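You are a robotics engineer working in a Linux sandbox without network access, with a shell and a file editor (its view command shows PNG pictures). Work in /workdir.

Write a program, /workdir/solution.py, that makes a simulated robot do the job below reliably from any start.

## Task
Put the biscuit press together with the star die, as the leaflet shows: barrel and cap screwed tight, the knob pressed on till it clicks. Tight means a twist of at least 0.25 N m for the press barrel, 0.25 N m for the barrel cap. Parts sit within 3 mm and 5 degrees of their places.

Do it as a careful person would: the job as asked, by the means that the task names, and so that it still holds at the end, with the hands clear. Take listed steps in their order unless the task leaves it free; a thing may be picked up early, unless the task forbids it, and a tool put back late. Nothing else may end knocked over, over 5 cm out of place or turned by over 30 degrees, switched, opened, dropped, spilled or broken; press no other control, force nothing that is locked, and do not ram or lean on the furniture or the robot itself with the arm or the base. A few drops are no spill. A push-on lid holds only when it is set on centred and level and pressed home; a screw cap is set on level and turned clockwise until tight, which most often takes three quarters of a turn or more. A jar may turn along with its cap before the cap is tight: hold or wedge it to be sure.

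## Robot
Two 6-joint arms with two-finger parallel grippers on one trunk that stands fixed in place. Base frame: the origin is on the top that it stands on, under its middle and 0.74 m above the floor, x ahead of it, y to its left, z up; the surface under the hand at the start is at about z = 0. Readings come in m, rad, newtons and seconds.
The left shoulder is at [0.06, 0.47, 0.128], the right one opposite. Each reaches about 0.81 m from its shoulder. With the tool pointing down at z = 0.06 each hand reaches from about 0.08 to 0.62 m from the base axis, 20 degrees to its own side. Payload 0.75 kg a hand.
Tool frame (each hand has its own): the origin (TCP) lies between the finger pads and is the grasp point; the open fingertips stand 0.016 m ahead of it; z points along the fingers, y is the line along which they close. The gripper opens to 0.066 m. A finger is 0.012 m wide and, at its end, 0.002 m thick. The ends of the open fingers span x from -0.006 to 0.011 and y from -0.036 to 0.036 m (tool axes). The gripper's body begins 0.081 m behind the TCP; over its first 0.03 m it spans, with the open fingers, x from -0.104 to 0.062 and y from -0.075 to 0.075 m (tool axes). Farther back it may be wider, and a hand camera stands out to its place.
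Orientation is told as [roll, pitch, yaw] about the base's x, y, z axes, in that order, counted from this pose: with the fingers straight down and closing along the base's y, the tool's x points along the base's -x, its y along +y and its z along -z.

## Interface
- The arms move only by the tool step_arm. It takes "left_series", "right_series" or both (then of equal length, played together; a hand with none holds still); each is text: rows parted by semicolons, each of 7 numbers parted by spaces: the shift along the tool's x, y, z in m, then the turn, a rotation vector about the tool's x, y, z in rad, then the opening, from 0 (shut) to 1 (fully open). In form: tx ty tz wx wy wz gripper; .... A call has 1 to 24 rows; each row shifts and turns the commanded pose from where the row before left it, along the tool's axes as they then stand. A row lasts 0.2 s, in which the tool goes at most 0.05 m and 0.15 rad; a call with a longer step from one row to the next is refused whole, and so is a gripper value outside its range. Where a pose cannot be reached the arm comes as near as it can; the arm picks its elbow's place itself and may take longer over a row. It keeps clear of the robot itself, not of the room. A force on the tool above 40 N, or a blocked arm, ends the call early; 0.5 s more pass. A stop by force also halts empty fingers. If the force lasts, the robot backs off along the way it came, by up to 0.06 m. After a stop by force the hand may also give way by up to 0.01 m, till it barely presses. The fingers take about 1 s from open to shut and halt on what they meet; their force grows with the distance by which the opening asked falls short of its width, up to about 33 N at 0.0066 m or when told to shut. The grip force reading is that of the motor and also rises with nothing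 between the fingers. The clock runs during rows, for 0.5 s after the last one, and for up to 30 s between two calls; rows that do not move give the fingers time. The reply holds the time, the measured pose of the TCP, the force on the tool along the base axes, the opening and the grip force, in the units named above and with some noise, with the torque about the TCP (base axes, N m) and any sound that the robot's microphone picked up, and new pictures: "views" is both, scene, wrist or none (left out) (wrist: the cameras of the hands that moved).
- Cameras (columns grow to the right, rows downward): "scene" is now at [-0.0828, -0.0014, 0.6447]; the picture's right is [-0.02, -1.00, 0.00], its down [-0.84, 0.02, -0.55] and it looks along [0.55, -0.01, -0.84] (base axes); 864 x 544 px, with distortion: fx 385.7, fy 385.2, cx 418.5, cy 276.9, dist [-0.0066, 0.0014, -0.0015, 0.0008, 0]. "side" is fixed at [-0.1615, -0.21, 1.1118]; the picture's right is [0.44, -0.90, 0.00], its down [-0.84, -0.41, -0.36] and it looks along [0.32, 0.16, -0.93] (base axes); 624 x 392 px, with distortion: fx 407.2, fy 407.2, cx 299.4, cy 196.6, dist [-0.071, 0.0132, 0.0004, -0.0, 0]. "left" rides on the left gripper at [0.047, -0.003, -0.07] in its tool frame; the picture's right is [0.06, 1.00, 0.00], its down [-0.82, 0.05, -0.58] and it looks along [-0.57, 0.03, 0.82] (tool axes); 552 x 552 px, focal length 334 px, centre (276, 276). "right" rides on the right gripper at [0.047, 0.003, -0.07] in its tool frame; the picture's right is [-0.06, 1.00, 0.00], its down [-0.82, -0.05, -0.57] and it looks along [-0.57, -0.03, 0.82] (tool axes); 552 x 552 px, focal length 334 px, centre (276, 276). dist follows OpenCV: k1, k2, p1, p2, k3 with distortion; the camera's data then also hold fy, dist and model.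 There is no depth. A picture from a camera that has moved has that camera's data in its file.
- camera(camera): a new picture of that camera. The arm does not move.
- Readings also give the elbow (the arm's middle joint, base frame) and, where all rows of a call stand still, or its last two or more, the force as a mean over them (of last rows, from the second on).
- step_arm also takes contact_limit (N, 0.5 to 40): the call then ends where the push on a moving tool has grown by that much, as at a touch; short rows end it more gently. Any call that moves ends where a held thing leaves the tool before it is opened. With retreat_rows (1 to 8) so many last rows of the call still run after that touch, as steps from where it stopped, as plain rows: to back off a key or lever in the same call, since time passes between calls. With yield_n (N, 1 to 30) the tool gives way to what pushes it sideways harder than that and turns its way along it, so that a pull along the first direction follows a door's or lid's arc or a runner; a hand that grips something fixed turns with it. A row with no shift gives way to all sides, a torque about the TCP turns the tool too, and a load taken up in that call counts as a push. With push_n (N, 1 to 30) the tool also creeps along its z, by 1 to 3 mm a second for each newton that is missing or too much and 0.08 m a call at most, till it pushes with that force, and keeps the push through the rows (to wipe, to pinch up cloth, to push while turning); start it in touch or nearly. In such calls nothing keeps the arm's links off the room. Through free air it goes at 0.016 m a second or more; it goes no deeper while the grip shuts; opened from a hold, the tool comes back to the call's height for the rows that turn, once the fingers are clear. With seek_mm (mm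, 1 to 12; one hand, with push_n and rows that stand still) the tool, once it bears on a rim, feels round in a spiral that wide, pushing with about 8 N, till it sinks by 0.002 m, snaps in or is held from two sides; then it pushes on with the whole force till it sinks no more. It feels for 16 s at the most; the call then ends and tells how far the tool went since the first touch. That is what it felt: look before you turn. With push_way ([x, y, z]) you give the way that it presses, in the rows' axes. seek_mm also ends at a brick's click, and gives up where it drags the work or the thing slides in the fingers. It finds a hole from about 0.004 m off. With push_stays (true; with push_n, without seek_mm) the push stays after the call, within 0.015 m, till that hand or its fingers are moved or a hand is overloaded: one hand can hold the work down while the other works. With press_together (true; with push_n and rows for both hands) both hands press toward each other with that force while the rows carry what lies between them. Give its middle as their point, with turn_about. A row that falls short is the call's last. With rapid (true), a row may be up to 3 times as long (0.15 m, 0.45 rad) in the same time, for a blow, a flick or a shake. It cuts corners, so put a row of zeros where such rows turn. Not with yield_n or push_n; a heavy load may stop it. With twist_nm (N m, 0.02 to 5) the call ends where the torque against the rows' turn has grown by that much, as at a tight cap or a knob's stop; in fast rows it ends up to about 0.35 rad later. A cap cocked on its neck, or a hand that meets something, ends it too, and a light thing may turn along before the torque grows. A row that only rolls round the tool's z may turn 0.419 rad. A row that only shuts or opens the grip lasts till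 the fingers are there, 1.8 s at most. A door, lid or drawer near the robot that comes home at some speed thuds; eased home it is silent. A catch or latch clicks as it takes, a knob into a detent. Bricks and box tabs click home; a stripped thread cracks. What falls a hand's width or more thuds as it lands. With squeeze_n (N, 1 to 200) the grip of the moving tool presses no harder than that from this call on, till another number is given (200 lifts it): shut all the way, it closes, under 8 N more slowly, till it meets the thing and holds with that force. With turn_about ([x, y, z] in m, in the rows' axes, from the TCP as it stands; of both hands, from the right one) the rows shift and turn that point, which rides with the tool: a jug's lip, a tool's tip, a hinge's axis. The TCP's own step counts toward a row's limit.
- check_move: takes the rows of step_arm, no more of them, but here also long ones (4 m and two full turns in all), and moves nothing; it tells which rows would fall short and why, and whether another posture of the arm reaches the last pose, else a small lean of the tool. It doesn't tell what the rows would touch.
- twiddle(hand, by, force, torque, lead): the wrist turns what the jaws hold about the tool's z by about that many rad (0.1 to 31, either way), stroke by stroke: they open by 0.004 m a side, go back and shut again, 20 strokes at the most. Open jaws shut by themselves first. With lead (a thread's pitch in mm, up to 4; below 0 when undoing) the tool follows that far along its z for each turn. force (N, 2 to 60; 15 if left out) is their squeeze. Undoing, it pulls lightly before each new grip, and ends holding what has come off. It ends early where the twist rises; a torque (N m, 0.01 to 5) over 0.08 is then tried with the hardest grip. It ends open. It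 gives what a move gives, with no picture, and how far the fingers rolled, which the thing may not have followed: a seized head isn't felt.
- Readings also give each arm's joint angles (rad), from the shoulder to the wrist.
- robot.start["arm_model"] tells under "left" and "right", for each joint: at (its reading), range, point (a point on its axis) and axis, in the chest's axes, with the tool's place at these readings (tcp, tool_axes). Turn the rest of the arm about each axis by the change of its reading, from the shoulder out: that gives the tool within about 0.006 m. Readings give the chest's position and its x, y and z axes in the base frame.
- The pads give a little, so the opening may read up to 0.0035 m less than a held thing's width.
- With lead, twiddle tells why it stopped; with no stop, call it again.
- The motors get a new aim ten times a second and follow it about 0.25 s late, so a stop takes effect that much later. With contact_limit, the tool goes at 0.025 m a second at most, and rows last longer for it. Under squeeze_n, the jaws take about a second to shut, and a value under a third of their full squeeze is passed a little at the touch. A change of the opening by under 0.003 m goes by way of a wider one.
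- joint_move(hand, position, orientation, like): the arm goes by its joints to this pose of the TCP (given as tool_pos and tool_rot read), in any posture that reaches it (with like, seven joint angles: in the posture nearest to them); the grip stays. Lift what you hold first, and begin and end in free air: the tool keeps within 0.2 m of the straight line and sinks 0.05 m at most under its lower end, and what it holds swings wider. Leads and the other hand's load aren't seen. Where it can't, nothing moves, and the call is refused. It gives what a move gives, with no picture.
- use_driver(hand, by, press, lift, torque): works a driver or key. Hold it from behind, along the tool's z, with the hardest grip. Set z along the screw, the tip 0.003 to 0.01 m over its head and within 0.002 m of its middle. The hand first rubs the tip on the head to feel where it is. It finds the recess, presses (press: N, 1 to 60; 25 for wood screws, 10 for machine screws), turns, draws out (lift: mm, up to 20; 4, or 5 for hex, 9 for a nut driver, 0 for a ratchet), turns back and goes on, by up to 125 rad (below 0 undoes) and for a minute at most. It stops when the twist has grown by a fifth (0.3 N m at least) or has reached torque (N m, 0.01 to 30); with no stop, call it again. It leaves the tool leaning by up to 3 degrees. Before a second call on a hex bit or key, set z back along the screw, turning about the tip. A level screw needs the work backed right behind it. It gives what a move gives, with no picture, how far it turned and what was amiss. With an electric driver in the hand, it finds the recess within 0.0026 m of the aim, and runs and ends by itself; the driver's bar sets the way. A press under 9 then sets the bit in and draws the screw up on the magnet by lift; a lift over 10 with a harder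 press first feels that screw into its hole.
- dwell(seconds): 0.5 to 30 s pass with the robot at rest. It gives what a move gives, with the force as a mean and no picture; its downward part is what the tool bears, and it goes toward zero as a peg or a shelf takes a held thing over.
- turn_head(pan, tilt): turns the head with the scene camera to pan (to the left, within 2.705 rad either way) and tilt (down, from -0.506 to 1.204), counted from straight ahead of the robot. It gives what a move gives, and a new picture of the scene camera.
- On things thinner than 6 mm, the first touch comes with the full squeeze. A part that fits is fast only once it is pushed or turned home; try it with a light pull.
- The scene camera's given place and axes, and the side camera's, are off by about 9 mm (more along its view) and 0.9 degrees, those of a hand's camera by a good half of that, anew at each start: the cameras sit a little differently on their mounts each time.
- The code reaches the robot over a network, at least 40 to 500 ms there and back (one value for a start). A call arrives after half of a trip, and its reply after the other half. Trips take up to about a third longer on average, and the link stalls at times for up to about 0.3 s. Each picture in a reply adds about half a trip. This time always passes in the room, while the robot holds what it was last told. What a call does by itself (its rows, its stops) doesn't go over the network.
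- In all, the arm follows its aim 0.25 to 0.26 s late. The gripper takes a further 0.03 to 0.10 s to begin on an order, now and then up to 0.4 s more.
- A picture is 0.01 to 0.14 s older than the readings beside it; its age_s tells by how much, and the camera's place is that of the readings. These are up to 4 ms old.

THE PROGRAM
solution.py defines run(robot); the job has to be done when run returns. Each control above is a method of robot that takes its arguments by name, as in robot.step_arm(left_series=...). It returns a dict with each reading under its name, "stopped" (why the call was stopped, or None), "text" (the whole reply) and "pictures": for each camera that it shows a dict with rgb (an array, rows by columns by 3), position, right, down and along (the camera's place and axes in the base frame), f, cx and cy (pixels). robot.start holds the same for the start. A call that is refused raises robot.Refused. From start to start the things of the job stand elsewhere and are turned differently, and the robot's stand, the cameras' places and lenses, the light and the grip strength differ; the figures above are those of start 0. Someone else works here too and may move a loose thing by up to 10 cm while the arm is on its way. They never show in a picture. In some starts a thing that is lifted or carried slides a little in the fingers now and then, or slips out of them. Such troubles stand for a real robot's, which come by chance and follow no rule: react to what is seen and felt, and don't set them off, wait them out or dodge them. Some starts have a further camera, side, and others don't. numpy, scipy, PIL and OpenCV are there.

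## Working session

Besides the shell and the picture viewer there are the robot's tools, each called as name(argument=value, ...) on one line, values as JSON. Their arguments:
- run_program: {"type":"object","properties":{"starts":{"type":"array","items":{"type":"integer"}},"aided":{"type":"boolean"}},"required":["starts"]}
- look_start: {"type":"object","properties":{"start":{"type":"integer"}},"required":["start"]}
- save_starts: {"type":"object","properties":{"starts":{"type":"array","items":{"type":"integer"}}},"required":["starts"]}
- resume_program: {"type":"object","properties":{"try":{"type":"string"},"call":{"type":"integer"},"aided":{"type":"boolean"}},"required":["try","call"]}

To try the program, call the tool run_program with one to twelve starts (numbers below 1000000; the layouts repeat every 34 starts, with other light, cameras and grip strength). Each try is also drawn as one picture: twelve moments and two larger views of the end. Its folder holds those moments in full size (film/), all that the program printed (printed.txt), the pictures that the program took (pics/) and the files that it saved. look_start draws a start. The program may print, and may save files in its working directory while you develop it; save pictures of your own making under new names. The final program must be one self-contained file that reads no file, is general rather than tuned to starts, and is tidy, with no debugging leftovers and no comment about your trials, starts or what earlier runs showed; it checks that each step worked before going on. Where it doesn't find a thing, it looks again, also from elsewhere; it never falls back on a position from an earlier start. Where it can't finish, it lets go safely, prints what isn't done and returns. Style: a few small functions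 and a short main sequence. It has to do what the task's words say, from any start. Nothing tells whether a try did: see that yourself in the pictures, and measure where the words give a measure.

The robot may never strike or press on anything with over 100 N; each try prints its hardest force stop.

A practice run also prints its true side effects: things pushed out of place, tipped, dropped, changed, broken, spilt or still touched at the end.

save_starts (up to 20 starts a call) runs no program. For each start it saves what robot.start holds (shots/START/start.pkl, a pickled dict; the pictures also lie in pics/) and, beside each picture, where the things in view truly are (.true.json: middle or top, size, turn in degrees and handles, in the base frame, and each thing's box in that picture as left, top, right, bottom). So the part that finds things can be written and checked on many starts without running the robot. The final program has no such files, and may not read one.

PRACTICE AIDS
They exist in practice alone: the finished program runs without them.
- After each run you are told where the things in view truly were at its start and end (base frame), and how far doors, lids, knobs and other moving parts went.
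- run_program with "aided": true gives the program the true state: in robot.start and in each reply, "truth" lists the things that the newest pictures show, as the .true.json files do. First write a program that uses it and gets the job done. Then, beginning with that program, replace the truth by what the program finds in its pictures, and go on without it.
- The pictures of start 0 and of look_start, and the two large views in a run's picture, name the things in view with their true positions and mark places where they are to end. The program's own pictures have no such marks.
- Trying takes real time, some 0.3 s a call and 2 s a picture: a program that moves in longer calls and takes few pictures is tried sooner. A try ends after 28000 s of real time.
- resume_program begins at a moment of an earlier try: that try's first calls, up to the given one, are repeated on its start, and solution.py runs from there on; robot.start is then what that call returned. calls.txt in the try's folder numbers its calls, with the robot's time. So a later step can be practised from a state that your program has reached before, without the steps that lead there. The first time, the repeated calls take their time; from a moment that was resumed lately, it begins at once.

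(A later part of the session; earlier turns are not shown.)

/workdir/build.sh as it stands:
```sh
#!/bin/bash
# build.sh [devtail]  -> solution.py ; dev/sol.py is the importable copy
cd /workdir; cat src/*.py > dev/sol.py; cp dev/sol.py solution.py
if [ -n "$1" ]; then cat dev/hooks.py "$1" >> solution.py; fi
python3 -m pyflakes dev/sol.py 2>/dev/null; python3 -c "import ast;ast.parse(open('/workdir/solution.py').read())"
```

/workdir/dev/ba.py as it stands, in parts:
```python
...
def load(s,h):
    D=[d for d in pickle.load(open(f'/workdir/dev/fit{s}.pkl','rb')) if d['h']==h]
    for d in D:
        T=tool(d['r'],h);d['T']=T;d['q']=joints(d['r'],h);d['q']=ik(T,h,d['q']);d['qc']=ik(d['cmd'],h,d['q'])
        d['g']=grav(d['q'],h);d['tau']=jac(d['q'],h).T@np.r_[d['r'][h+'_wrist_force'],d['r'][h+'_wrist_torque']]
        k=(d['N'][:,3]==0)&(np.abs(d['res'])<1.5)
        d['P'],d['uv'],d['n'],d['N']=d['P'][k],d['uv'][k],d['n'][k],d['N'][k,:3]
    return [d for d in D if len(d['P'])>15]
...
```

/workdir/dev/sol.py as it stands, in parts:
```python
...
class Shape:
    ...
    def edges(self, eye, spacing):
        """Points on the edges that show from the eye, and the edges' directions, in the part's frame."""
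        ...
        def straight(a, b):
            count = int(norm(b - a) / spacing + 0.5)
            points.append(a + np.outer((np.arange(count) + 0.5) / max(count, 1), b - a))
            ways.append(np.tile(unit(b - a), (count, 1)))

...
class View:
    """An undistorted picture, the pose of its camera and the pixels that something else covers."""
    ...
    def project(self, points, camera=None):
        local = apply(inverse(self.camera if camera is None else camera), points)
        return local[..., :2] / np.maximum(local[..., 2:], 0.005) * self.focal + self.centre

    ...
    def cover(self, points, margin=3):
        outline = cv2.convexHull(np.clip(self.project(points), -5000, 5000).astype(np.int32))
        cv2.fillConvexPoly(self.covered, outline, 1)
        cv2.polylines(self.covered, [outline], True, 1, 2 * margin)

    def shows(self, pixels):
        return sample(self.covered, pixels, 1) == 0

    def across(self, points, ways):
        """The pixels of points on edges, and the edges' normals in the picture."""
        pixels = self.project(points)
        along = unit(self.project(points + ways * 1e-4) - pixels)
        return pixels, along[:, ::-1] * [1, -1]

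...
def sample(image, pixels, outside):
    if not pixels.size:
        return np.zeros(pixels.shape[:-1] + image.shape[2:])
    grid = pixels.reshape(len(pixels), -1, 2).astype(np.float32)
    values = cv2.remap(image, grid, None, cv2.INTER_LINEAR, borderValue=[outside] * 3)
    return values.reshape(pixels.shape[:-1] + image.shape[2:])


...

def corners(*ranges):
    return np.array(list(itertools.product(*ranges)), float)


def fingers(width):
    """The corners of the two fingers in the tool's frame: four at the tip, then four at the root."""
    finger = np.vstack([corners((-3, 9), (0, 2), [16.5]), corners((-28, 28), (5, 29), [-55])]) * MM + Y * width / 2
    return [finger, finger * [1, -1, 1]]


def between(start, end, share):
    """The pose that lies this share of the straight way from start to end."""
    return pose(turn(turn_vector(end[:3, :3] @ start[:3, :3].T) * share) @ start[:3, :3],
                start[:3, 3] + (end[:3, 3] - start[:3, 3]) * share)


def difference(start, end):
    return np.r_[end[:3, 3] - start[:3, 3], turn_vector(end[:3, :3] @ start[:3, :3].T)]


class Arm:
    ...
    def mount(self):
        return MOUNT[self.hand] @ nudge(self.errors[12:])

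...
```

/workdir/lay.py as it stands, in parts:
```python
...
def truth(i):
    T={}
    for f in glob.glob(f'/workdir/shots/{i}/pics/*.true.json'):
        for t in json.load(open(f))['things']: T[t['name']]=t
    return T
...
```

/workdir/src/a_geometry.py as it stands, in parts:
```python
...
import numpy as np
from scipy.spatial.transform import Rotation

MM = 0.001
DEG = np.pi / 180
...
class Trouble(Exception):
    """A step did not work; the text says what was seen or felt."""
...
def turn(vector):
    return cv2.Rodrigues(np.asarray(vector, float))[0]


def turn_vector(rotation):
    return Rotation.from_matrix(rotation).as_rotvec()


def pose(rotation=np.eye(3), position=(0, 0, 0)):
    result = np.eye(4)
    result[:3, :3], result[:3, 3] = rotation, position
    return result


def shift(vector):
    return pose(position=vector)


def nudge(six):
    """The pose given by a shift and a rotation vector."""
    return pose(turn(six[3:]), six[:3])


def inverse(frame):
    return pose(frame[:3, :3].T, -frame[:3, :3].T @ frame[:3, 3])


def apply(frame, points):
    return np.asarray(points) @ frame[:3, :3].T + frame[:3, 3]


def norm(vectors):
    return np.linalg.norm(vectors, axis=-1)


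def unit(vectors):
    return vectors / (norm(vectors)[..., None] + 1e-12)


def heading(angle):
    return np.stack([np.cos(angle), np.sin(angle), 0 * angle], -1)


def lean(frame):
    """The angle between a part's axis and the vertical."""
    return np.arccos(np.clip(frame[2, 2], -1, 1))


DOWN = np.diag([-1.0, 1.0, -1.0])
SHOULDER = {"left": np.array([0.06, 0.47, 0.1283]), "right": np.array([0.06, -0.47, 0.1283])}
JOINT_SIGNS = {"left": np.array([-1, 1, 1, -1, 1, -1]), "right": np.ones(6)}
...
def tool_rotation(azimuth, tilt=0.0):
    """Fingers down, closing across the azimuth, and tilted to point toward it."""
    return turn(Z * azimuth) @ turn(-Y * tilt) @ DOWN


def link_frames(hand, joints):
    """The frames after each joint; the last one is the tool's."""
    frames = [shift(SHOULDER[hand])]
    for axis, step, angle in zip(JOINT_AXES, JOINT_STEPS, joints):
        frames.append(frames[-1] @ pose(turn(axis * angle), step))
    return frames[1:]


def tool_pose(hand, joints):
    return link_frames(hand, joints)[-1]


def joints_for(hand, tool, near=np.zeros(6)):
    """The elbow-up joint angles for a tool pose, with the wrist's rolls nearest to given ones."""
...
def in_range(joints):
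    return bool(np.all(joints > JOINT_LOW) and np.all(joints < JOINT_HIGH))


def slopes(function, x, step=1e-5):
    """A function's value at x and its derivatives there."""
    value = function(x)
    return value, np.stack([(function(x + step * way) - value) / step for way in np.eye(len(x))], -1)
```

resume_program(try="028_start0", call=630, aided=true)

```text
start 0: the program ran to its end; ended at 989 s after 74 calls; force stops 0; side effects: none; picture: runs/030_start0/film.png
truly, at the start (base frame, m): die ring middle [0.174, -0.003, 0.009], turned 113.0 degrees; star die middle [0.178, -0.185, 0.019], turned 90.0 degrees; plunger middle [0.084, 0.276, 0.078], turned -90.0 degrees; finger grip middle [0.288, -0.16, 0.019], turned -90.0 degrees; stop sleeve middle [0.048, -0.088, 0.012], turned -167.0 degrees; press barrel middle [0.408, 0.281, 0.055], turned 87.0 degrees; barrel cap middle [0.189, 0.296, 0.016], turned -111.0 degrees; plunger knob middle [0.096, 0.035, 0.015], turned 46.0 degrees; ribbon die middle [0.178, -0.26, 0.019], turned 90.0 degrees; yellow t-shirt middle [0.2, -0.693, 0.011]; barrel board middle [0.238, 0.22, 0.004], turned -90.0 degrees; die board middle [0.238, -0.185, 0.008], turned -90.0 degrees
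truly, at the end (base frame, m): die ring middle [0.181, -0.001, 0.009], turned 111.0 degrees; finger grip middle [0.181, -0.002, 0.107], turned -95.0 degrees; stop sleeve middle [0.181, -0.002, 0.138], turned 175.0 degrees; press barrel middle [0.181, -0.001, 0.064], turned 32.0 degrees; barrel cap middle [0.181, -0.001, 0.118], turned 15.0 degrees; plunger knob middle [0.181, -0.002, 0.167], turned 37.0 degrees; ribbon die middle [0.178, -0.26, 0.019], turned 90.0 degrees; barrel board middle [0.238, 0.22, 0.004], turned -90.0 degrees; die board middle [0.238, -0.185, 0.008], turned -90.0 degrees; flower die middle [0.177, -0.109, 0.019], turned 106.0 degrees; press leaflet middle [0.501, 0.015, 0.133], turned -86.0 degrees
177 t0 | plunger knob [180.   1. 171.] y37 t2 | plunger [181.   1.  86.] y-90 t0 | press barrel [180.   0.  64.] y32 t0 |
  ** step_arm t=964 ['heard: snap'] [('heard', 'snap')]
down to 0.1505 left 1.8
[[-0.51 -0.54 -0.04 -0.17  0.04  0.31  0.49]
 [-0.63 -0.44 -0.06  0.   -0.51 -1.02 -1.65]
 [ 5.47  4.06  3.17  1.98  1.87  1.88  1.78]
 [ 3.4   4.1   5.7   5.7   7.6   8.9  11.4 ]]
      TRUE stop sleeve [181.   0. 138.] y177 t0 | plunger knob [181.   0. 167.] y37 t1 | plunger [181.   0.  86.] y-90 t0 | press barrel [180.   0.  64.] y32 t0 |
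down [180.33   0.33 173.92] tilt [  9.54 -37.31] w 30.9 gf 33.0 F [-0.2 -3.6 11.4] M [ 0.36  0.09 -0.02] | None []
push 8 [180.35  -0.18 173.7 ] tilt [  9.54 -37.56] w 30.9 gf 32.9 F [ 1.2 -4.9 11.5] M [ 0.23  0.14 -0.07] | None []
      TRUE stop sleeve [181.   0. 138.] y177 t0 | plunger knob [181.   0. 167.] y37 t0 | plunger [181.   0.  86.] y-90 t0 | press barrel [180.   0.  64.] y32 t0 |
push 14 [180.72  -1.34 173.4 ] tilt [  9.74 -38.33] w 30.8 gf 33.3 F [ 1.3 -3.2 16.5] M [0.26 0.09 0.  ] | None []
      TRUE stop sleeve [181.  -1. 138.] y177 t0 | plunger knob [181.  -2. 167.] y37 t0 | plunger [181.  -1.  86.] y-90 t0 | press barrel [180.  -1.  64.] y32 t0 |
push 20 [180.67  -3.42 173.19] tilt [  9.98 -39.41] w 30.5 gf 32.8 F [-0.1 -2.6 22.9] M [ 0.27  0.09 -0.06] | None []
      TRUE stop sleeve [182.  -3. 138.] y177 t1 | plunger knob [182.  -4. 167.] y37 t1 | plunger [182.  -2.  87.] y-90 t1 | press barrel [181.  -1.  64.] y32 t1 |
push 26 [181.2   -5.42 172.98] tilt [ 10.28 -40.5 ] w 30.5 gf 33.6 F [ 0.7 -1.3 29.9] M [ 0.24  0.03 -0.01] | None []
      TRUE stop sleeve [182.  -4. 138.] y177 t1 | plunger knob [182.  -6. 167.] y37 t1 | plunger [182.  -4.  87.] y-90 t1 | press barrel [181.  -2.  64.] y31 t1 |
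      TRUE stop sleeve [182.  -4. 138.] y177 t1 | plunger knob [182.  -6. 167.] y37 t1 | plunger [182.  -4.  87.] y-90 t1 | press barrel [181.  -2.  64.] y31 t1 |
eased [180.81  -3.69 172.2 ] tilt [ 10.23 -40.16] w 30.2 gf 32.8 F [ 0.9  2.7 24.1] M [-0.34 -0.17  0.04] | None []
open [179.42   2.56 144.96] tilt [  9.42 -37.02] w 65.8 gf 0.1 F [ 0.4 -0.3  3.9] M [-0.18  0.08 -0.02] | None []
      TRUE stop sleeve [175.  -3. 139.] y177 t3 | plunger knob [174.  -4. 168.] y37 t3 | plunger [177.  -3.  88.] y-90 t3 | press barrel [178.  -2.  65.] y32 t3 |
      TRUE stop sleeve [181.  -2. 138.] y175 t0 | plunger knob [181.  -2. 167.] y37 t0 | plunger [181.  -2.  86.] y-90 t0 | press barrel [181.  -1.  64.] y32 t0 |
```

```bash
cd /workdir
cat lay.py; python3 - <<'EOF'
import pickle,sys,numpy as np,glob,json
sys.argv=['x'];from lay import truth
np.set_printoptions(precision=3,suppress=True,linewidth=200)
rows=[]
for i in list(range(37))+[47,48,53]:
    T=truth(i);s=pickle.load(open(f'shots/{i}/start.pkl','rb'))
    d,b,l=T.get('die board'),T.get('barrel board'),T.get('press leaflet')
    if not(d and b and l): print(i,'missing');continue
    d_,b_,l_=[np.array(t['centre'][:2]) for t in (d,b,l)]
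    rows.append([i,*d_,d['yaw'],*(b_-d_),b['yaw'],*(l_-(d_+b_)/2),l['yaw'],*s['left_tool_pos'],*s['right_tool_pos'],np.abs(s['left_tool_rot']).max(),np.abs(s['right_tool_rot']).max(),s['left_width'],s['right_width']])
r=np.array(rows);print(r.min(0));print(r.max(0));print(r[:6]);print(l, d, b)
EOF
```

```text
import json,glob,pickle,sys
names=['die ring','star die','press barrel','plunger','barrel cap','stop sleeve','plunger knob','barrel board','press leaflet']
def truth(i):
    T={}
    for f in glob.glob(f'/workdir/shots/{i}/pics/*.true.json'):
        for t in json.load(open(f))['things']: T[t['name']]=t
    return T
if __name__=='__main__':
  print(names)
  for i in map(int,sys.argv[1:]):
    T=truth(i)
    s=''
    for n in names:
        if n in T:
            t=T[n]; s+='%4d,%4d,%2d%s|'%(t['centre'][0]*1000,t['centre'][1]*1000,t['foot_top_z'][0]*1000, ('t%d'%t['tilt'] if t['tilt'] else '')+('y%d'%t['yaw'] if n in('press leaflet',) else ''))
        else: s+='  none |'
    print(i,s, T['finger grip']['yaw'], set(T)-set(names)-{'finger grip','ribbon die','flower die','die board'})
0 missing
18 missing
20 missing
34 missing
[   1.       0.138   -0.337  -91.      -0.01     0.377 -101.       0.223   -0.052 -100.       0.272    0.002    0.212    0.269   -0.47     0.204    0.007    0.005    0.066    0.066]
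[ 53.      0.338  -0.185 -86.      0.013   0.434 -86.      0.266   0.102 -81.      0.391   0.434   0.319   0.396   0.005   0.312   0.014   0.012   0.067   0.066]
[[   1.       0.338   -0.285  -90.       0.013    0.412  -92.       0.258    0.053  -89.       0.344    0.083    0.213    0.305   -0.18     0.256    0.01     0.007    0.066    0.066]
 [   2.       0.238   -0.235  -90.       0.       0.405  -90.       0.229    0.021  -93.       0.287    0.209    0.319    0.349   -0.058    0.213    0.007    0.012    0.066    0.066]
 [   3.       0.188   -0.235  -90.       0.       0.405  -90.       0.243    0.086  -87.       0.331    0.127    0.214    0.34    -0.1      0.214    0.01     0.009    0.066    0.066]
 [   4.       0.288   -0.235  -90.       0.       0.405  -90.       0.238    0.008  -87.       0.328    0.133    0.214    0.369   -0.198    0.215    0.011    0.007    0.066    0.066]
 [   5.       0.238   -0.185  -90.       0.002    0.41   -95.       0.223    0.002  -90.       0.314    0.276    0.319    0.29    -0.019    0.238    0.007    0.012    0.066    0.066]
 [   6.       0.338   -0.235  -90.       0.007    0.434 -101.       0.237   -0.041  -92.       0.386    0.254    0.237    0.341   -0.097    0.213    0.01     0.01     0.066    0.066]]
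{'name': 'press leaflet', 'centre': [0.539, -0.068, 0.133], 'size': [0.42, 0.193, 0.265], 'yaw': -81.0, 'tilt': 0, 'foot_top_z': [0.0, 0.265], 'box': [0, 199, 245, 527]} {'name': 'die board', 'centre': [0.288, -0.235, 0.008], 'size': [0.22, 0.2, 0.016], 'yaw': -90.0, 'tilt': 0, 'foot_top_z': [0.0, 0.016]} {'name': 'barrel board', 'centre': [0.288, 0.182, 0.004], 'size': [0.17, 0.2, 0.008], 'yaw': -88.0, 'tilt': 0, 'foot_top_z': [0.0, 0.008], 'box': [203, 0, 407, 191]}
```

```bash
cd /workdir && df -h . | tail -1 && du -sh runs && python3 - <<'EOF'
s=open('src/a_geometry.py').read()
s=s.replace("from scipy.spatial.transform import Rotation","from scipy.spatial import ConvexHull\nfrom scipy.spatial.transform import Rotation")
s=s.replace('''def lean(frame):''','''def corners(*ranges):
    return np.array(list(itertools.product(*ranges)), float)


def level(x, y, yaw, z=0.0):
    return pose(turn(Z * yaw), (x, y, z))


def between(start, end, share):
    """The pose that lies this share of the straight way from start to end."""
    return pose(turn(turn_vector(end[:3, :3] @ start[:3, :3].T) * share) @ start[:3, :3],
                start[:3, 3] + (end[:3, 3] - start[:3, 3]) * share)


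def difference(start, end):
    return np.r_[end[:3, 3] - start[:3, 3], turn_vector(end[:3, :3] @ start[:3, :3].T)]


def lean(frame):''')
open('src/a_geometry.py','w').write(s)
EOF
cat > src/d_arm.py <<'EOF'


# ---------------------------------------------------------------- the arms

MOUNT = {"left": nudge([0.0473, -0.00285, -0.07005, -0.4899, -0.4614, 1.4589]),
         "right": nudge([0.0473, 0.00285, -0.07005, -0.4691, -0.4976, 1.5737])}
FULL_OPENING = 0.066
SLACK = np.array([0, 0.06, 0.03, 0, -0.06, 0])
HAND_BLOCKS = [corners((-30, 30), (-75, 75), (-105, -75)) * MM, corners((37, 62), (-14, 14), (-92, -65)) * MM,
               corners((-110, -30), (-25, 25), (-150, -100)) * MM]


def fingers(width):
    """The corners of the two fingers in the tool's frame."""
    tip, root = corners((-2, 9), (0, 2), [16.5]), corners((-28, 28), (5, 29), [-55])
    finger = np.stack([root, tip], 1).reshape(8, 3) * MM + Y * width / 2
    return [finger, finger * [1, -1, 1]]


def filled(block):
    """Points spread through a block that is given by its eight corners."""
    block = block.reshape(2, 2, 2, 3)
    shares = [np.linspace(0, 1, int(norm(np.diff(block, axis=k)).max() / (15 * MM)) + 2) for k in range(3)]
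    return np.einsum("ai,bj,ck,ijkx->abcx", *[np.c_[1 - share, share] for share in shares], block).reshape(-1, 3)


@functools.lru_cache(None)
def hand_balls(width):
    """Points that stand for the hand, in the tool's frame, and how much room each of them needs."""
    groups = [(filled(finger), 3.5 * MM) for finger in fingers(width)]
    groups += [(filled(block), 10 * MM) for block in HAND_BLOCKS] + [(np.outer(np.arange(12, 22), -Z / 100), 45 * MM)]
    return np.vstack([points for points, _ in groups]), np.concatenate([[room] * len(p) for p, room in groups])


class Arm:
    """One arm. It takes and gives true poses: errors holds those of its joints, base and camera mount."""

    def __init__(self, robot, hand, readings):
        self.robot, self.hand, self.readings = robot, hand, readings
        self.errors, self.opening, self.heard = np.zeros(18), FULL_OPENING, ""
        self.home = joints_for(hand, pose(DOWN, SHOULDER[hand] + [0.22, 0, 0.17]))

    def reading(self, name):
        return np.array(self.readings[f"{self.hand}_{name}"])

    def call(self, control, may_stop=False, **arguments):
        """Works one of the robot's controls; returns why it stopped early, where it may."""
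        try:
            reply = getattr(self.robot, control)(**arguments)
        except self.robot.Refused as refusal:
            raise Trouble(f"the {self.hand} arm refused a move: {refusal}") from None
        self.readings.update(reply)
        self.heard += str(reply.get("heard", ""))
        if reply["stopped"] and not may_stop:
            raise Trouble(reply["stopped"])
        return reply["stopped"]

    def base(self, errors):
        return shift(SHOULDER[self.hand]) @ nudge(errors[6:12]) @ shift(-SHOULDER[self.hand])

    def true_pose(self, joints, errors=None):
        errors = self.errors if errors is None else errors
        return self.base(errors) @ tool_pose(self.hand, joints + errors[:6])

    def camera(self, joints, errors=None):
        errors = self.errors if errors is None else errors
        return self.true_pose(joints, errors) @ MOUNT[self.hand] @ nudge(errors[12:])

    def solve(self, tool, near=np.zeros(6)):
        return joints_for(self.hand, inverse(self.base(self.errors)) @ tool, near + self.errors[:6]) - self.errors[:6]

    @property
    def joints(self):
        """The joint readings, made finer by the reading of the tool's position."""
        rough = np.delete(self.reading("joint angles"), 2) * JOINT_SIGNS[self.hand]
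        position, slope = slopes(lambda joints: tool_pose(self.hand, joints)[:3, 3], rough)
        return rough + np.linalg.pinv(slope) @ (self.reading("tool_pos") - position)

    @property
    def tool(self):
        return self.true_pose(self.joints)

    def swing(self, goal):
        """Goes straight to these joint angles."""
        start = self.joints
        for joints in np.linspace(start, goal, int(np.max(abs(goal - start) / [0.6, 0.6, 0.6, 1, 1, 2])) + 2)[1:]:
            tool = tool_pose(self.hand, joints)
            self.call("joint_move", hand=self.hand, position=tool[:3, 3].tolist(),
                      orientation=Rotation.from_matrix(tool[:3, :3] @ DOWN).as_euler("xyz").tolist(),
                      like=np.insert(joints * JOINT_SIGNS[self.hand], 2, 0).tolist())

    def play(self, rows, **options):
        for first in range(0, len(rows), 24):
            series = "; ".join(" ".join(f"{x:.6f}" for x in [*row, self.opening / FULL_OPENING])
                               for row in rows[first:first + 24])
            stopped = self.call("step_arm", **{f"{self.hand}_series": series}, **options)
            if stopped:
                return stopped
        return None

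    def follow(self, path, pace=1.0):
        """Takes the tool through the poses of these joint angles."""
        rows, last = [], tool_pose(self.hand, self.joints)
        for joints in path:
            start, end = last, tool_pose(self.hand, joints)
            way = difference(start, end)
            count = int(max(norm(way[:3]) / 0.03, norm(way[3:]) / 0.13) / pace) + 1
            for share in np.arange(1, count + 1) / count:
                step, last = inverse(last) @ between(start, end, share), between(start, end, share)
                rows.append([*step[:3, 3], *turn_vector(step[:3, :3])])
        self.play(rows)

    def line(self, target, pace=0.5):
        start, joints = self.tool, self.joints
        count = int(norm(difference(start, target)) / 0.1) + 1
        self.follow([self.solve(between(start, target, (k + 1) / count), joints) for k in range(count)], pace)

    def hover(self, target):
        """Comes down to the target with the slack of shoulder and elbow taken up."""
        self.line(shift(Z * 0.015) @ target)
        self.follow([self.joints - SLACK, self.joints], 0.5)
        self.line(target, 0.3)

    def creep(self, target, point=np.zeros(3), way=-Z, least=1.5 * MM, push=4.0):
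        """Goes to the target in small steps and keeps a point of the tool in line; something in the way ends it.

        Returns the distance that is left.
        """
        unanswered, forces = 0.0, []
        while True:
            miss = apply(target, point) - apply(self.tool, point)
            left = miss @ way
            forces.append(-self.reading("wrist_force") @ way)
            if left < 0.4 * MM or unanswered > 5 * MM or (unanswered > 0 and forces[-1] > np.median(forces) + push):
                return left
            step = np.clip(left / 4, least, 8 * MM)
            self.line(shift(0.6 * (miss - left * way) + step * way) @ self.tool, 1)
            gone = left - (apply(target, point) - apply(self.tool, point)) @ way
            unanswered = max(0, unanswered + min(step, 2 * MM) - 2.5 * max(gone, 0))

    def grip(self, width):
        self.opening = min(width, FULL_OPENING)
        self.play([np.zeros(6)])

    def look(self):
        self.call("dwell", seconds=0.5)
        view = View(self.robot.camera(camera=self.hand)["pictures"][self.hand])
        view.joints, view.camera = self.joints, self.camera(self.joints)
        for finger in fingers(self.reading("width")):
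            view.cover(apply(self.tool, finger), 6)
        return view
EOF
cat > src/e_room.py <<'EOF'


# ---------------------------------------------------------------- keeping clear

def solid(points):
    """The planes that bound the convex hull of these points."""
    return np.unique(ConvexHull(points).equations.round(6), axis=0)


def rod_between(start, end, radius):
    return np.vstack([radius * heading(np.arange(12) * np.pi / 6) + point for point in (start, end)])


FLOOR = np.array([[0, 0, 1, 3 * MM]])
TRUNK = [rod_between([0, 0, 0], [0, 0, 0.045], 0.048), rod_between([0, 0, 0.04], [-0.16, 0, 0.55], 0.03)]
LIFTS = [0, 0.12, 0.25, 0.45]


class Room:
    """The free room of one arm among convex solids, with its fingers this far apart and a load in them."""

    def __init__(self, arm, solids, width=FULL_OPENING, load=np.zeros((0, 3))):
        self.arm, self.planes = arm, np.vstack(solids).astype(np.float32)
        self.firsts = np.cumsum([0] + [len(planes) for planes in solids[:-1]])
        points, needs = hand_balls(round(width, 3))
        self.points, self.needs = np.vstack([points, load]), np.r_[needs, np.full(len(load), 2 * MM), [45 * MM] * 10]

    def distance(self, points):
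        heights = self.planes[:, :3] @ points.T.astype(np.float32) + self.planes[:, 3:]
        return np.maximum.reduceat(heights, self.firsts).min(0)

    def clearance(self, joints):
        frames = self.arm.base(self.arm.errors) @ link_frames(self.arm.hand, joints + self.arm.errors[:6])
        forearm = np.linspace(frames[2][:3, 3], frames[4][:3, 3], 10)
        return (self.distance(np.vstack([apply(frames[-1], self.points), forearm])) - self.needs).min()

    def posture(self, tool, near=np.zeros(6)):
        """The joint angles for a tool pose, or None where it is out of reach or the wrist nearly straight."""
        joints = self.arm.solve(tool, near)
        return joints if in_range(joints) and abs(joints[4] + self.arm.errors[4]) > 0.25 else None

    def travel(self, goal):
        """Swings to these joint angles, raising the arm as far as the way needs."""
        start, best = self.arm.joints, (-np.inf, None)
        wanted = min(25 * MM, self.clearance(start), self.clearance(goal)) - MM
        for tucked, (up, down) in itertools.product((0, 0.5, 1), sorted(itertools.product(LIFTS, LIFTS), key=sum)):
            first, last = start - np.eye(6)[1] * up, goal - np.eye(6)[1] * down
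            middle = (first + last) / 2
            middle[1:3] += tucked * (self.arm.home - middle)[1:3]
            path = [first] * (up > 0) + [middle] * (tucked > 0) + [last] * (down > 0) + [goal]
            room = min(self.clearance(joints) for a, b in zip([start] + path, path)
                       for joints in np.linspace(a, b, int(np.max(abs(b - a) / [1, 1, 1, 2, 2, 4]) / 0.04) + 2))
            if room > best[0] and all(map(in_range, path)):
                best = room, path
            if best[0] >= wanted:
                break
        if best[0] < min(wanted, 0):
            raise Trouble(f"the {self.arm.hand} arm finds no free way")
        for joints in best[1]:
            self.arm.swing(joints)
EOF
cat > src/f_calibrate.py <<'EOF'


# ---------------------------------------------------------------- calibration on the boards

BOARD_SIZES = np.array([[0.2, 0.22], [0.2, 0.17]])
BOARD_TOP, BOARD_ROUNDING = 8 * MM, 2 * MM
ARM_DOUBTS = np.r_[0.03, 0.012, 0.012, 0.07, 0.03, 0.05, [0.004] * 3, [0.006] * 3, [0.004] * 3, [0.008] * 3]
DOUBTS = np.r_[ARM_DOUBTS, ARM_DOUBTS, [0.008] * 3, [0.015] * 3, [0.02, 0.02, 0.1] * 2]


def tealness(view):
    """Higher on the boards than on the table, and not a number on things of other colours."""
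    red, green, blue = np.moveaxis(view.rgb + 4, -1, 0)
    teal = np.log(green / red)
    teal[(green < 45) | (blue < green / 2) | (teal < -0.35) | (teal > 0.55) | (view.covered > 0)] = np.nan
    return teal


def find_boards(view):
    """The rough place (x, y, yaw) of each board."""
    grid = corners(np.arange(-0.1, 0.65, 0.004), np.arange(-0.6, 0.6, 0.004), [BOARD_TOP]).reshape(-1, 300, 3)
    teal = sample(tealness(view), view.project(grid), np.nan)
    plan = np.nan_to_num(np.clip((teal - np.nanpercentile(teal, 30)) / 0.08 - 1, -1, 1))
    window, boards = corners(*[np.arange(-45, 46) * 0.004] * 2, [0]).reshape(91, 91, 3), []
    for size in BOARD_SIZES:
        tries = []
        for yaw in np.arange(-30, 31, 3) * DEG:
            outside = (abs(window @ turn(Z * yaw))[..., :2] - size / 2).max(-1)
            score = cv2.filter2D(plan, -1, -np.sign(outside) * (abs(outside) < 0.024), borderType=cv2.BORDER_CONSTANT)
            tries.append((score.max(), *grid.reshape(-1, 3)[score.argmax(), :2], yaw))
        boards.append(max(tries)[1:])
        plan[(abs(apply(inverse(level(*boards[-1])), grid))[..., :2] < size / 2).all(-1)] = -1
    return np.array(boards)


def board_edges(boards, eye):
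    """Points where the sight lines graze the boards' far edges, and the ways out over those edges."""
    points, outs = [], []
    for board, size in zip(boards, BOARD_SIZES):
        for out, along in ((X, Y), (-X, Y), (Y, X), (-Y, X)):
            edge = (out + np.outer(np.linspace(-0.9, 0.9, 20), along)) * np.r_[size / 2, 0]
            points.append(apply(level(*board, BOARD_TOP), edge))
            outs.append(np.tile(turn(Z * board[2]) @ out, (20, 1)))
    points, outs = np.vstack(points), np.vstack(outs)
    ahead, below = ((points - eye) * outs).sum(1, keepdims=True), eye[2] - BOARD_TOP
    return points + BOARD_ROUNDING * (unit(outs * below + Z * ahead) - outs - Z), outs, ahead[:, 0] > 0.003


def measure_boards(view, boards, reach):
    """Which of the boards' edge points are found within reach pixels, where, and the edges' normals."""
    points, outs, far = board_edges(boards, view.camera[:3, 3])
    pixels, normals = view.across(points, np.cross(outs, Z))
    normals *= np.sign((normals * (view.project(points + outs * MM) - pixels)).sum(1, keepdims=True))
    profile = sample(tealness(view), pixels[:, None] + normals[:, None] * np.arange(-reach - 4, reach + 5)[:, None], np.nan)
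    windows = np.lib.stride_tricks.sliding_window_view(profile, 9, axis=1)
    drop = np.nan_to_num(windows[..., :4].mean(2) - windows[..., 5:].mean(2))
    best = windows[np.arange(len(points)), drop.argmax(1)]
    inside, outside = best[:, :3].mean(1), best[:, 6:].mean(1)
    fine = (best[:, 2:7].sum(1) - 5 * outside) / (inside - outside + 1e-9) - 2.5
    found = (drop.max(1) > 0.1) & (abs(fine) < 1.5) & (far | (reach > 10))
    return found, (pixels + normals * (drop.argmax(1) - reach + fine)[:, None])[found], normals[found]


def adjust(arms, scene, views, boards):
    """Finds the errors of the arms and of the scene camera, and the boards' places, that explain the pictures.

    Returns the boards' places and the median miss in pixels for each camera.
    """
    x, given = np.zeros(len(DOUBTS)), scene.camera
    cameras = [(scene, 2, lambda x: given @ nudge(x[36:42]))]
    cameras += [(view, k, lambda x, k=k, view=view: arms[k].camera(view.joints, x[18 * k:18 * k + 18]))
                for k in range(2) for view in views[k]]
    for reach in (60, 40, 25, 15, 8, 5, 3, 3, 3):
        matrix, pull, misses = np.diag(DOUBTS ** -2), -x / DOUBTS ** 2, [[], [], []]
        for view, k, camera in cameras:
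            view.camera = camera(x)
            found, pixels, normals = measure_boards(view, boards + x[42:].reshape(2, 3), reach)

            def offsets(x):
                points = board_edges(boards + x[42:].reshape(2, 3), view.camera[:3, 3])[0][found]
                return ((view.project(points, camera(x)) - pixels) * normals).sum(1)

            miss, slope = slopes(offsets, x)
            spread = max(reach / 3 - 0.6, 0.4)
            weight = 1 / (spread ** 2 + miss ** 2) / 4
            matrix += slope.T @ (slope * weight[:, None])
            pull -= slope.T @ (miss * weight)
            misses[k] += list(abs(miss))
        x = x + np.linalg.solve(matrix, pull)
    for view, _, camera in cameras:
        view.camera = camera(x)
    arms[0].errors, arms[1].errors = x[:18], x[18:36]
    return boards + x[42:].reshape(2, 3), [np.median(miss) if len(miss) > 40 else np.inf for miss in misses]


def board_views(room, boards, count, random):
    """Pictures of the boards from many postures of an arm."""
    arm, view, postures = room.arm, room.arm.look(), []
    for _ in range(5000):
        place = [random.uniform(0.08, 0.42), np.sign(SHOULDER[arm.hand][1]) * random.uniform(-0.1, 0.42), 0.235]
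        slant = turn(heading(random.uniform(0, 2 * np.pi)) * random.uniform(10, 45) * DEG)
        joints = room.posture(pose(slant @ tool_rotation(random.uniform(0, 2 * np.pi)), place))
        if joints is not None and abs(joints[3]) < 1.1 and len(postures) < count and room.clearance(joints) > 0.02:
            camera = arm.camera(joints)
            points, outs, far = board_edges(boards, camera[:3, 3])
            seen = far & view.shows(view.project(points, camera)) & (norm(points - camera[:3, 3]) < 0.55)
            if abs(outs[seen, :2]).sum(0).min() > 16:
                postures.append(joints)
    views = []
    for joints in sorted(postures, key=lambda joints: joints[5]):
        room.travel(joints)
        views.append(arm.look())
    room.travel(arm.home)
    return views


def back_wall(boards, gap):
    return np.array([[-1, 0, 0, boards[:, 0].mean() + gap]])


def calibrate(robot, arms, random):
    """Calibrates both arms and the scene camera; returns the boards' places and the pictures, the scene's first."""
    for arm in arms:
        arm.swing(arm.home)
    scene = View(robot.turn_head(pan=0.0, tilt=1.13)["pictures"]["scene"])
    boards = find_boards(scene)
    x = boards[:, 0].mean()
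    behind = solid(np.vstack([corners([x + 0.09, x + 0.4], [-0.5, 0.5], [0]), corners([x + 0.2, x + 0.4], [-0.5, 0.5], [0.28])]))
    solids = [FLOOR - [0, 0, 0, 0.17], behind, back_wall(boards, 0.36)] + [solid(points) for points in TRUNK]
    views = [board_views(Room(arm, solids), boards, 12, random) for arm in arms]
    KEEP.update(scene=scene, views=views, boards=boards)
    boards, misses = adjust(arms, scene, views, boards)
    print(misses)
    return boards, [scene] + views[0] + views[1]
EOF
cp dev/hooks.py dev/hooks_old.py; cat > dev/hooks.py <<'EOF'

# ======== development hooks
import pickle, os, sys, time
np.set_printoptions(precision=2, suppress=True, linewidth=200)
KEEP = {}
_init = View.__init__
def _keep(self, picture):
    _init(self, picture); self.picture = {**picture, 'rgb': cv2.imencode('.png', picture['rgb'])[1]}
View.__init__ = _keep
EOF
cat > dev/d1.py <<'EOF'
def run(robot):
    readings = dict(robot.start); arms = [Arm(robot, h, readings) for h in ('left', 'right')]
    boards, views = calibrate(robot, arms, np.random.default_rng(0))
    T = {t['name']: t for t in robot.start['truth']}; T.update({t['name']: t for t in robot.camera(camera='scene')['truth']})
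    pickle.dump(dict(truth=T, boards0=KEEP['boards'], scene=KEEP['scene'].picture, views=[[(v.picture, v.joints, np.packbits(v.covered > 0)) for v in vs] for vs in KEEP['views']]), open('data.pkl', 'wb'))
    print(boards * [1e3, 1e3, 1 / DEG], [(T[n]['centre'], T[n]['yaw']) for n in ('die board', 'barrel board')], len(views))
    for a in arms: print(a.errors * 1e3)
EOF
./build.sh dev/d1.py
```

```text
/dev/vda        252G  2.5G   79G   3% /
836M	runs
```

run_program(starts=[0], aided=true)

```text
start 0: the program ran to its end; ended at 120 s after 100 calls; force stops 0; side effects: none; picture: runs/031_start0/film.png
truly, at the start (base frame, m): die ring middle [0.174, -0.003, 0.009], turned 113.0 degrees; star die middle [0.178, -0.185, 0.019], turned 90.0 degrees; plunger middle [0.084, 0.276, 0.078], turned -90.0 degrees; finger grip middle [0.288, -0.16, 0.019], turned -90.0 degrees; stop sleeve middle [0.048, -0.088, 0.012], turned -167.0 degrees; press barrel middle [0.408, 0.281, 0.055], turned 87.0 degrees; barrel cap middle [0.189, 0.296, 0.016], turned -111.0 degrees; plunger knob middle [0.096, 0.035, 0.015], turned 46.0 degrees; ribbon die middle [0.178, -0.26, 0.019], turned 90.0 degrees; yellow t-shirt middle [0.2, -0.693, 0.011]; barrel board middle [0.238, 0.22, 0.004], turned -90.0 degrees; die board middle [0.238, -0.185, 0.008], turned -90.0 degrees
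truly, at the end (base frame, m): die ring middle [0.174, -0.003, 0.009], turned 113.0 degrees; star die middle [0.178, -0.185, 0.019], turned 90.0 degrees; plunger middle [0.084, 0.276, 0.078], turned -90.0 degrees; finger grip middle [0.288, -0.16, 0.019], turned -90.0 degrees; stop sleeve middle [0.048, -0.088, 0.012], turned -167.0 degrees; press barrel middle [0.408, 0.281, 0.055], turned 87.0 degrees; barrel cap middle [0.189, 0.296, 0.016], turned -111.0 degrees; plunger knob middle [0.096, 0.035, 0.015], turned 46.0 degrees; ribbon die middle [0.178, -0.26, 0.019], turned 90.0 degrees; yellow t-shirt middle [0.2, -0.693, 0.011]; barrel board middle [0.238, 0.22, 0.004], turned -90.0 degrees; die board middle [0.238, -0.185, 0.008], turned -90.0 degrees
[np.float64(0.12298583983942203), np.float64(0.09543228149149838), np.float64(0.057260036466299596)]
[[ 234.51 -184.54   -0.24]
 [ 236.22  220.21   -0.22]] [([0.238, -0.185, 0.008], -90.0), ([0.238, 0.22, 0.004], -90.0)] 25
[-16.47   8.34  -1.47  42.64   2.11  11.69  -0.35  -1.27  -0.62   2.7   -7.73  -0.66   2.82  -0.1    7.29  -0.15  -0.46  -0.61]
[-10.67  -2.23   5.27  18.03   8.16   9.72  -2.25   1.08   0.2    1.08   0.12  -0.43  -4.32  -0.68  -1.88  -6.51  -5.71  -2.7 ]
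```

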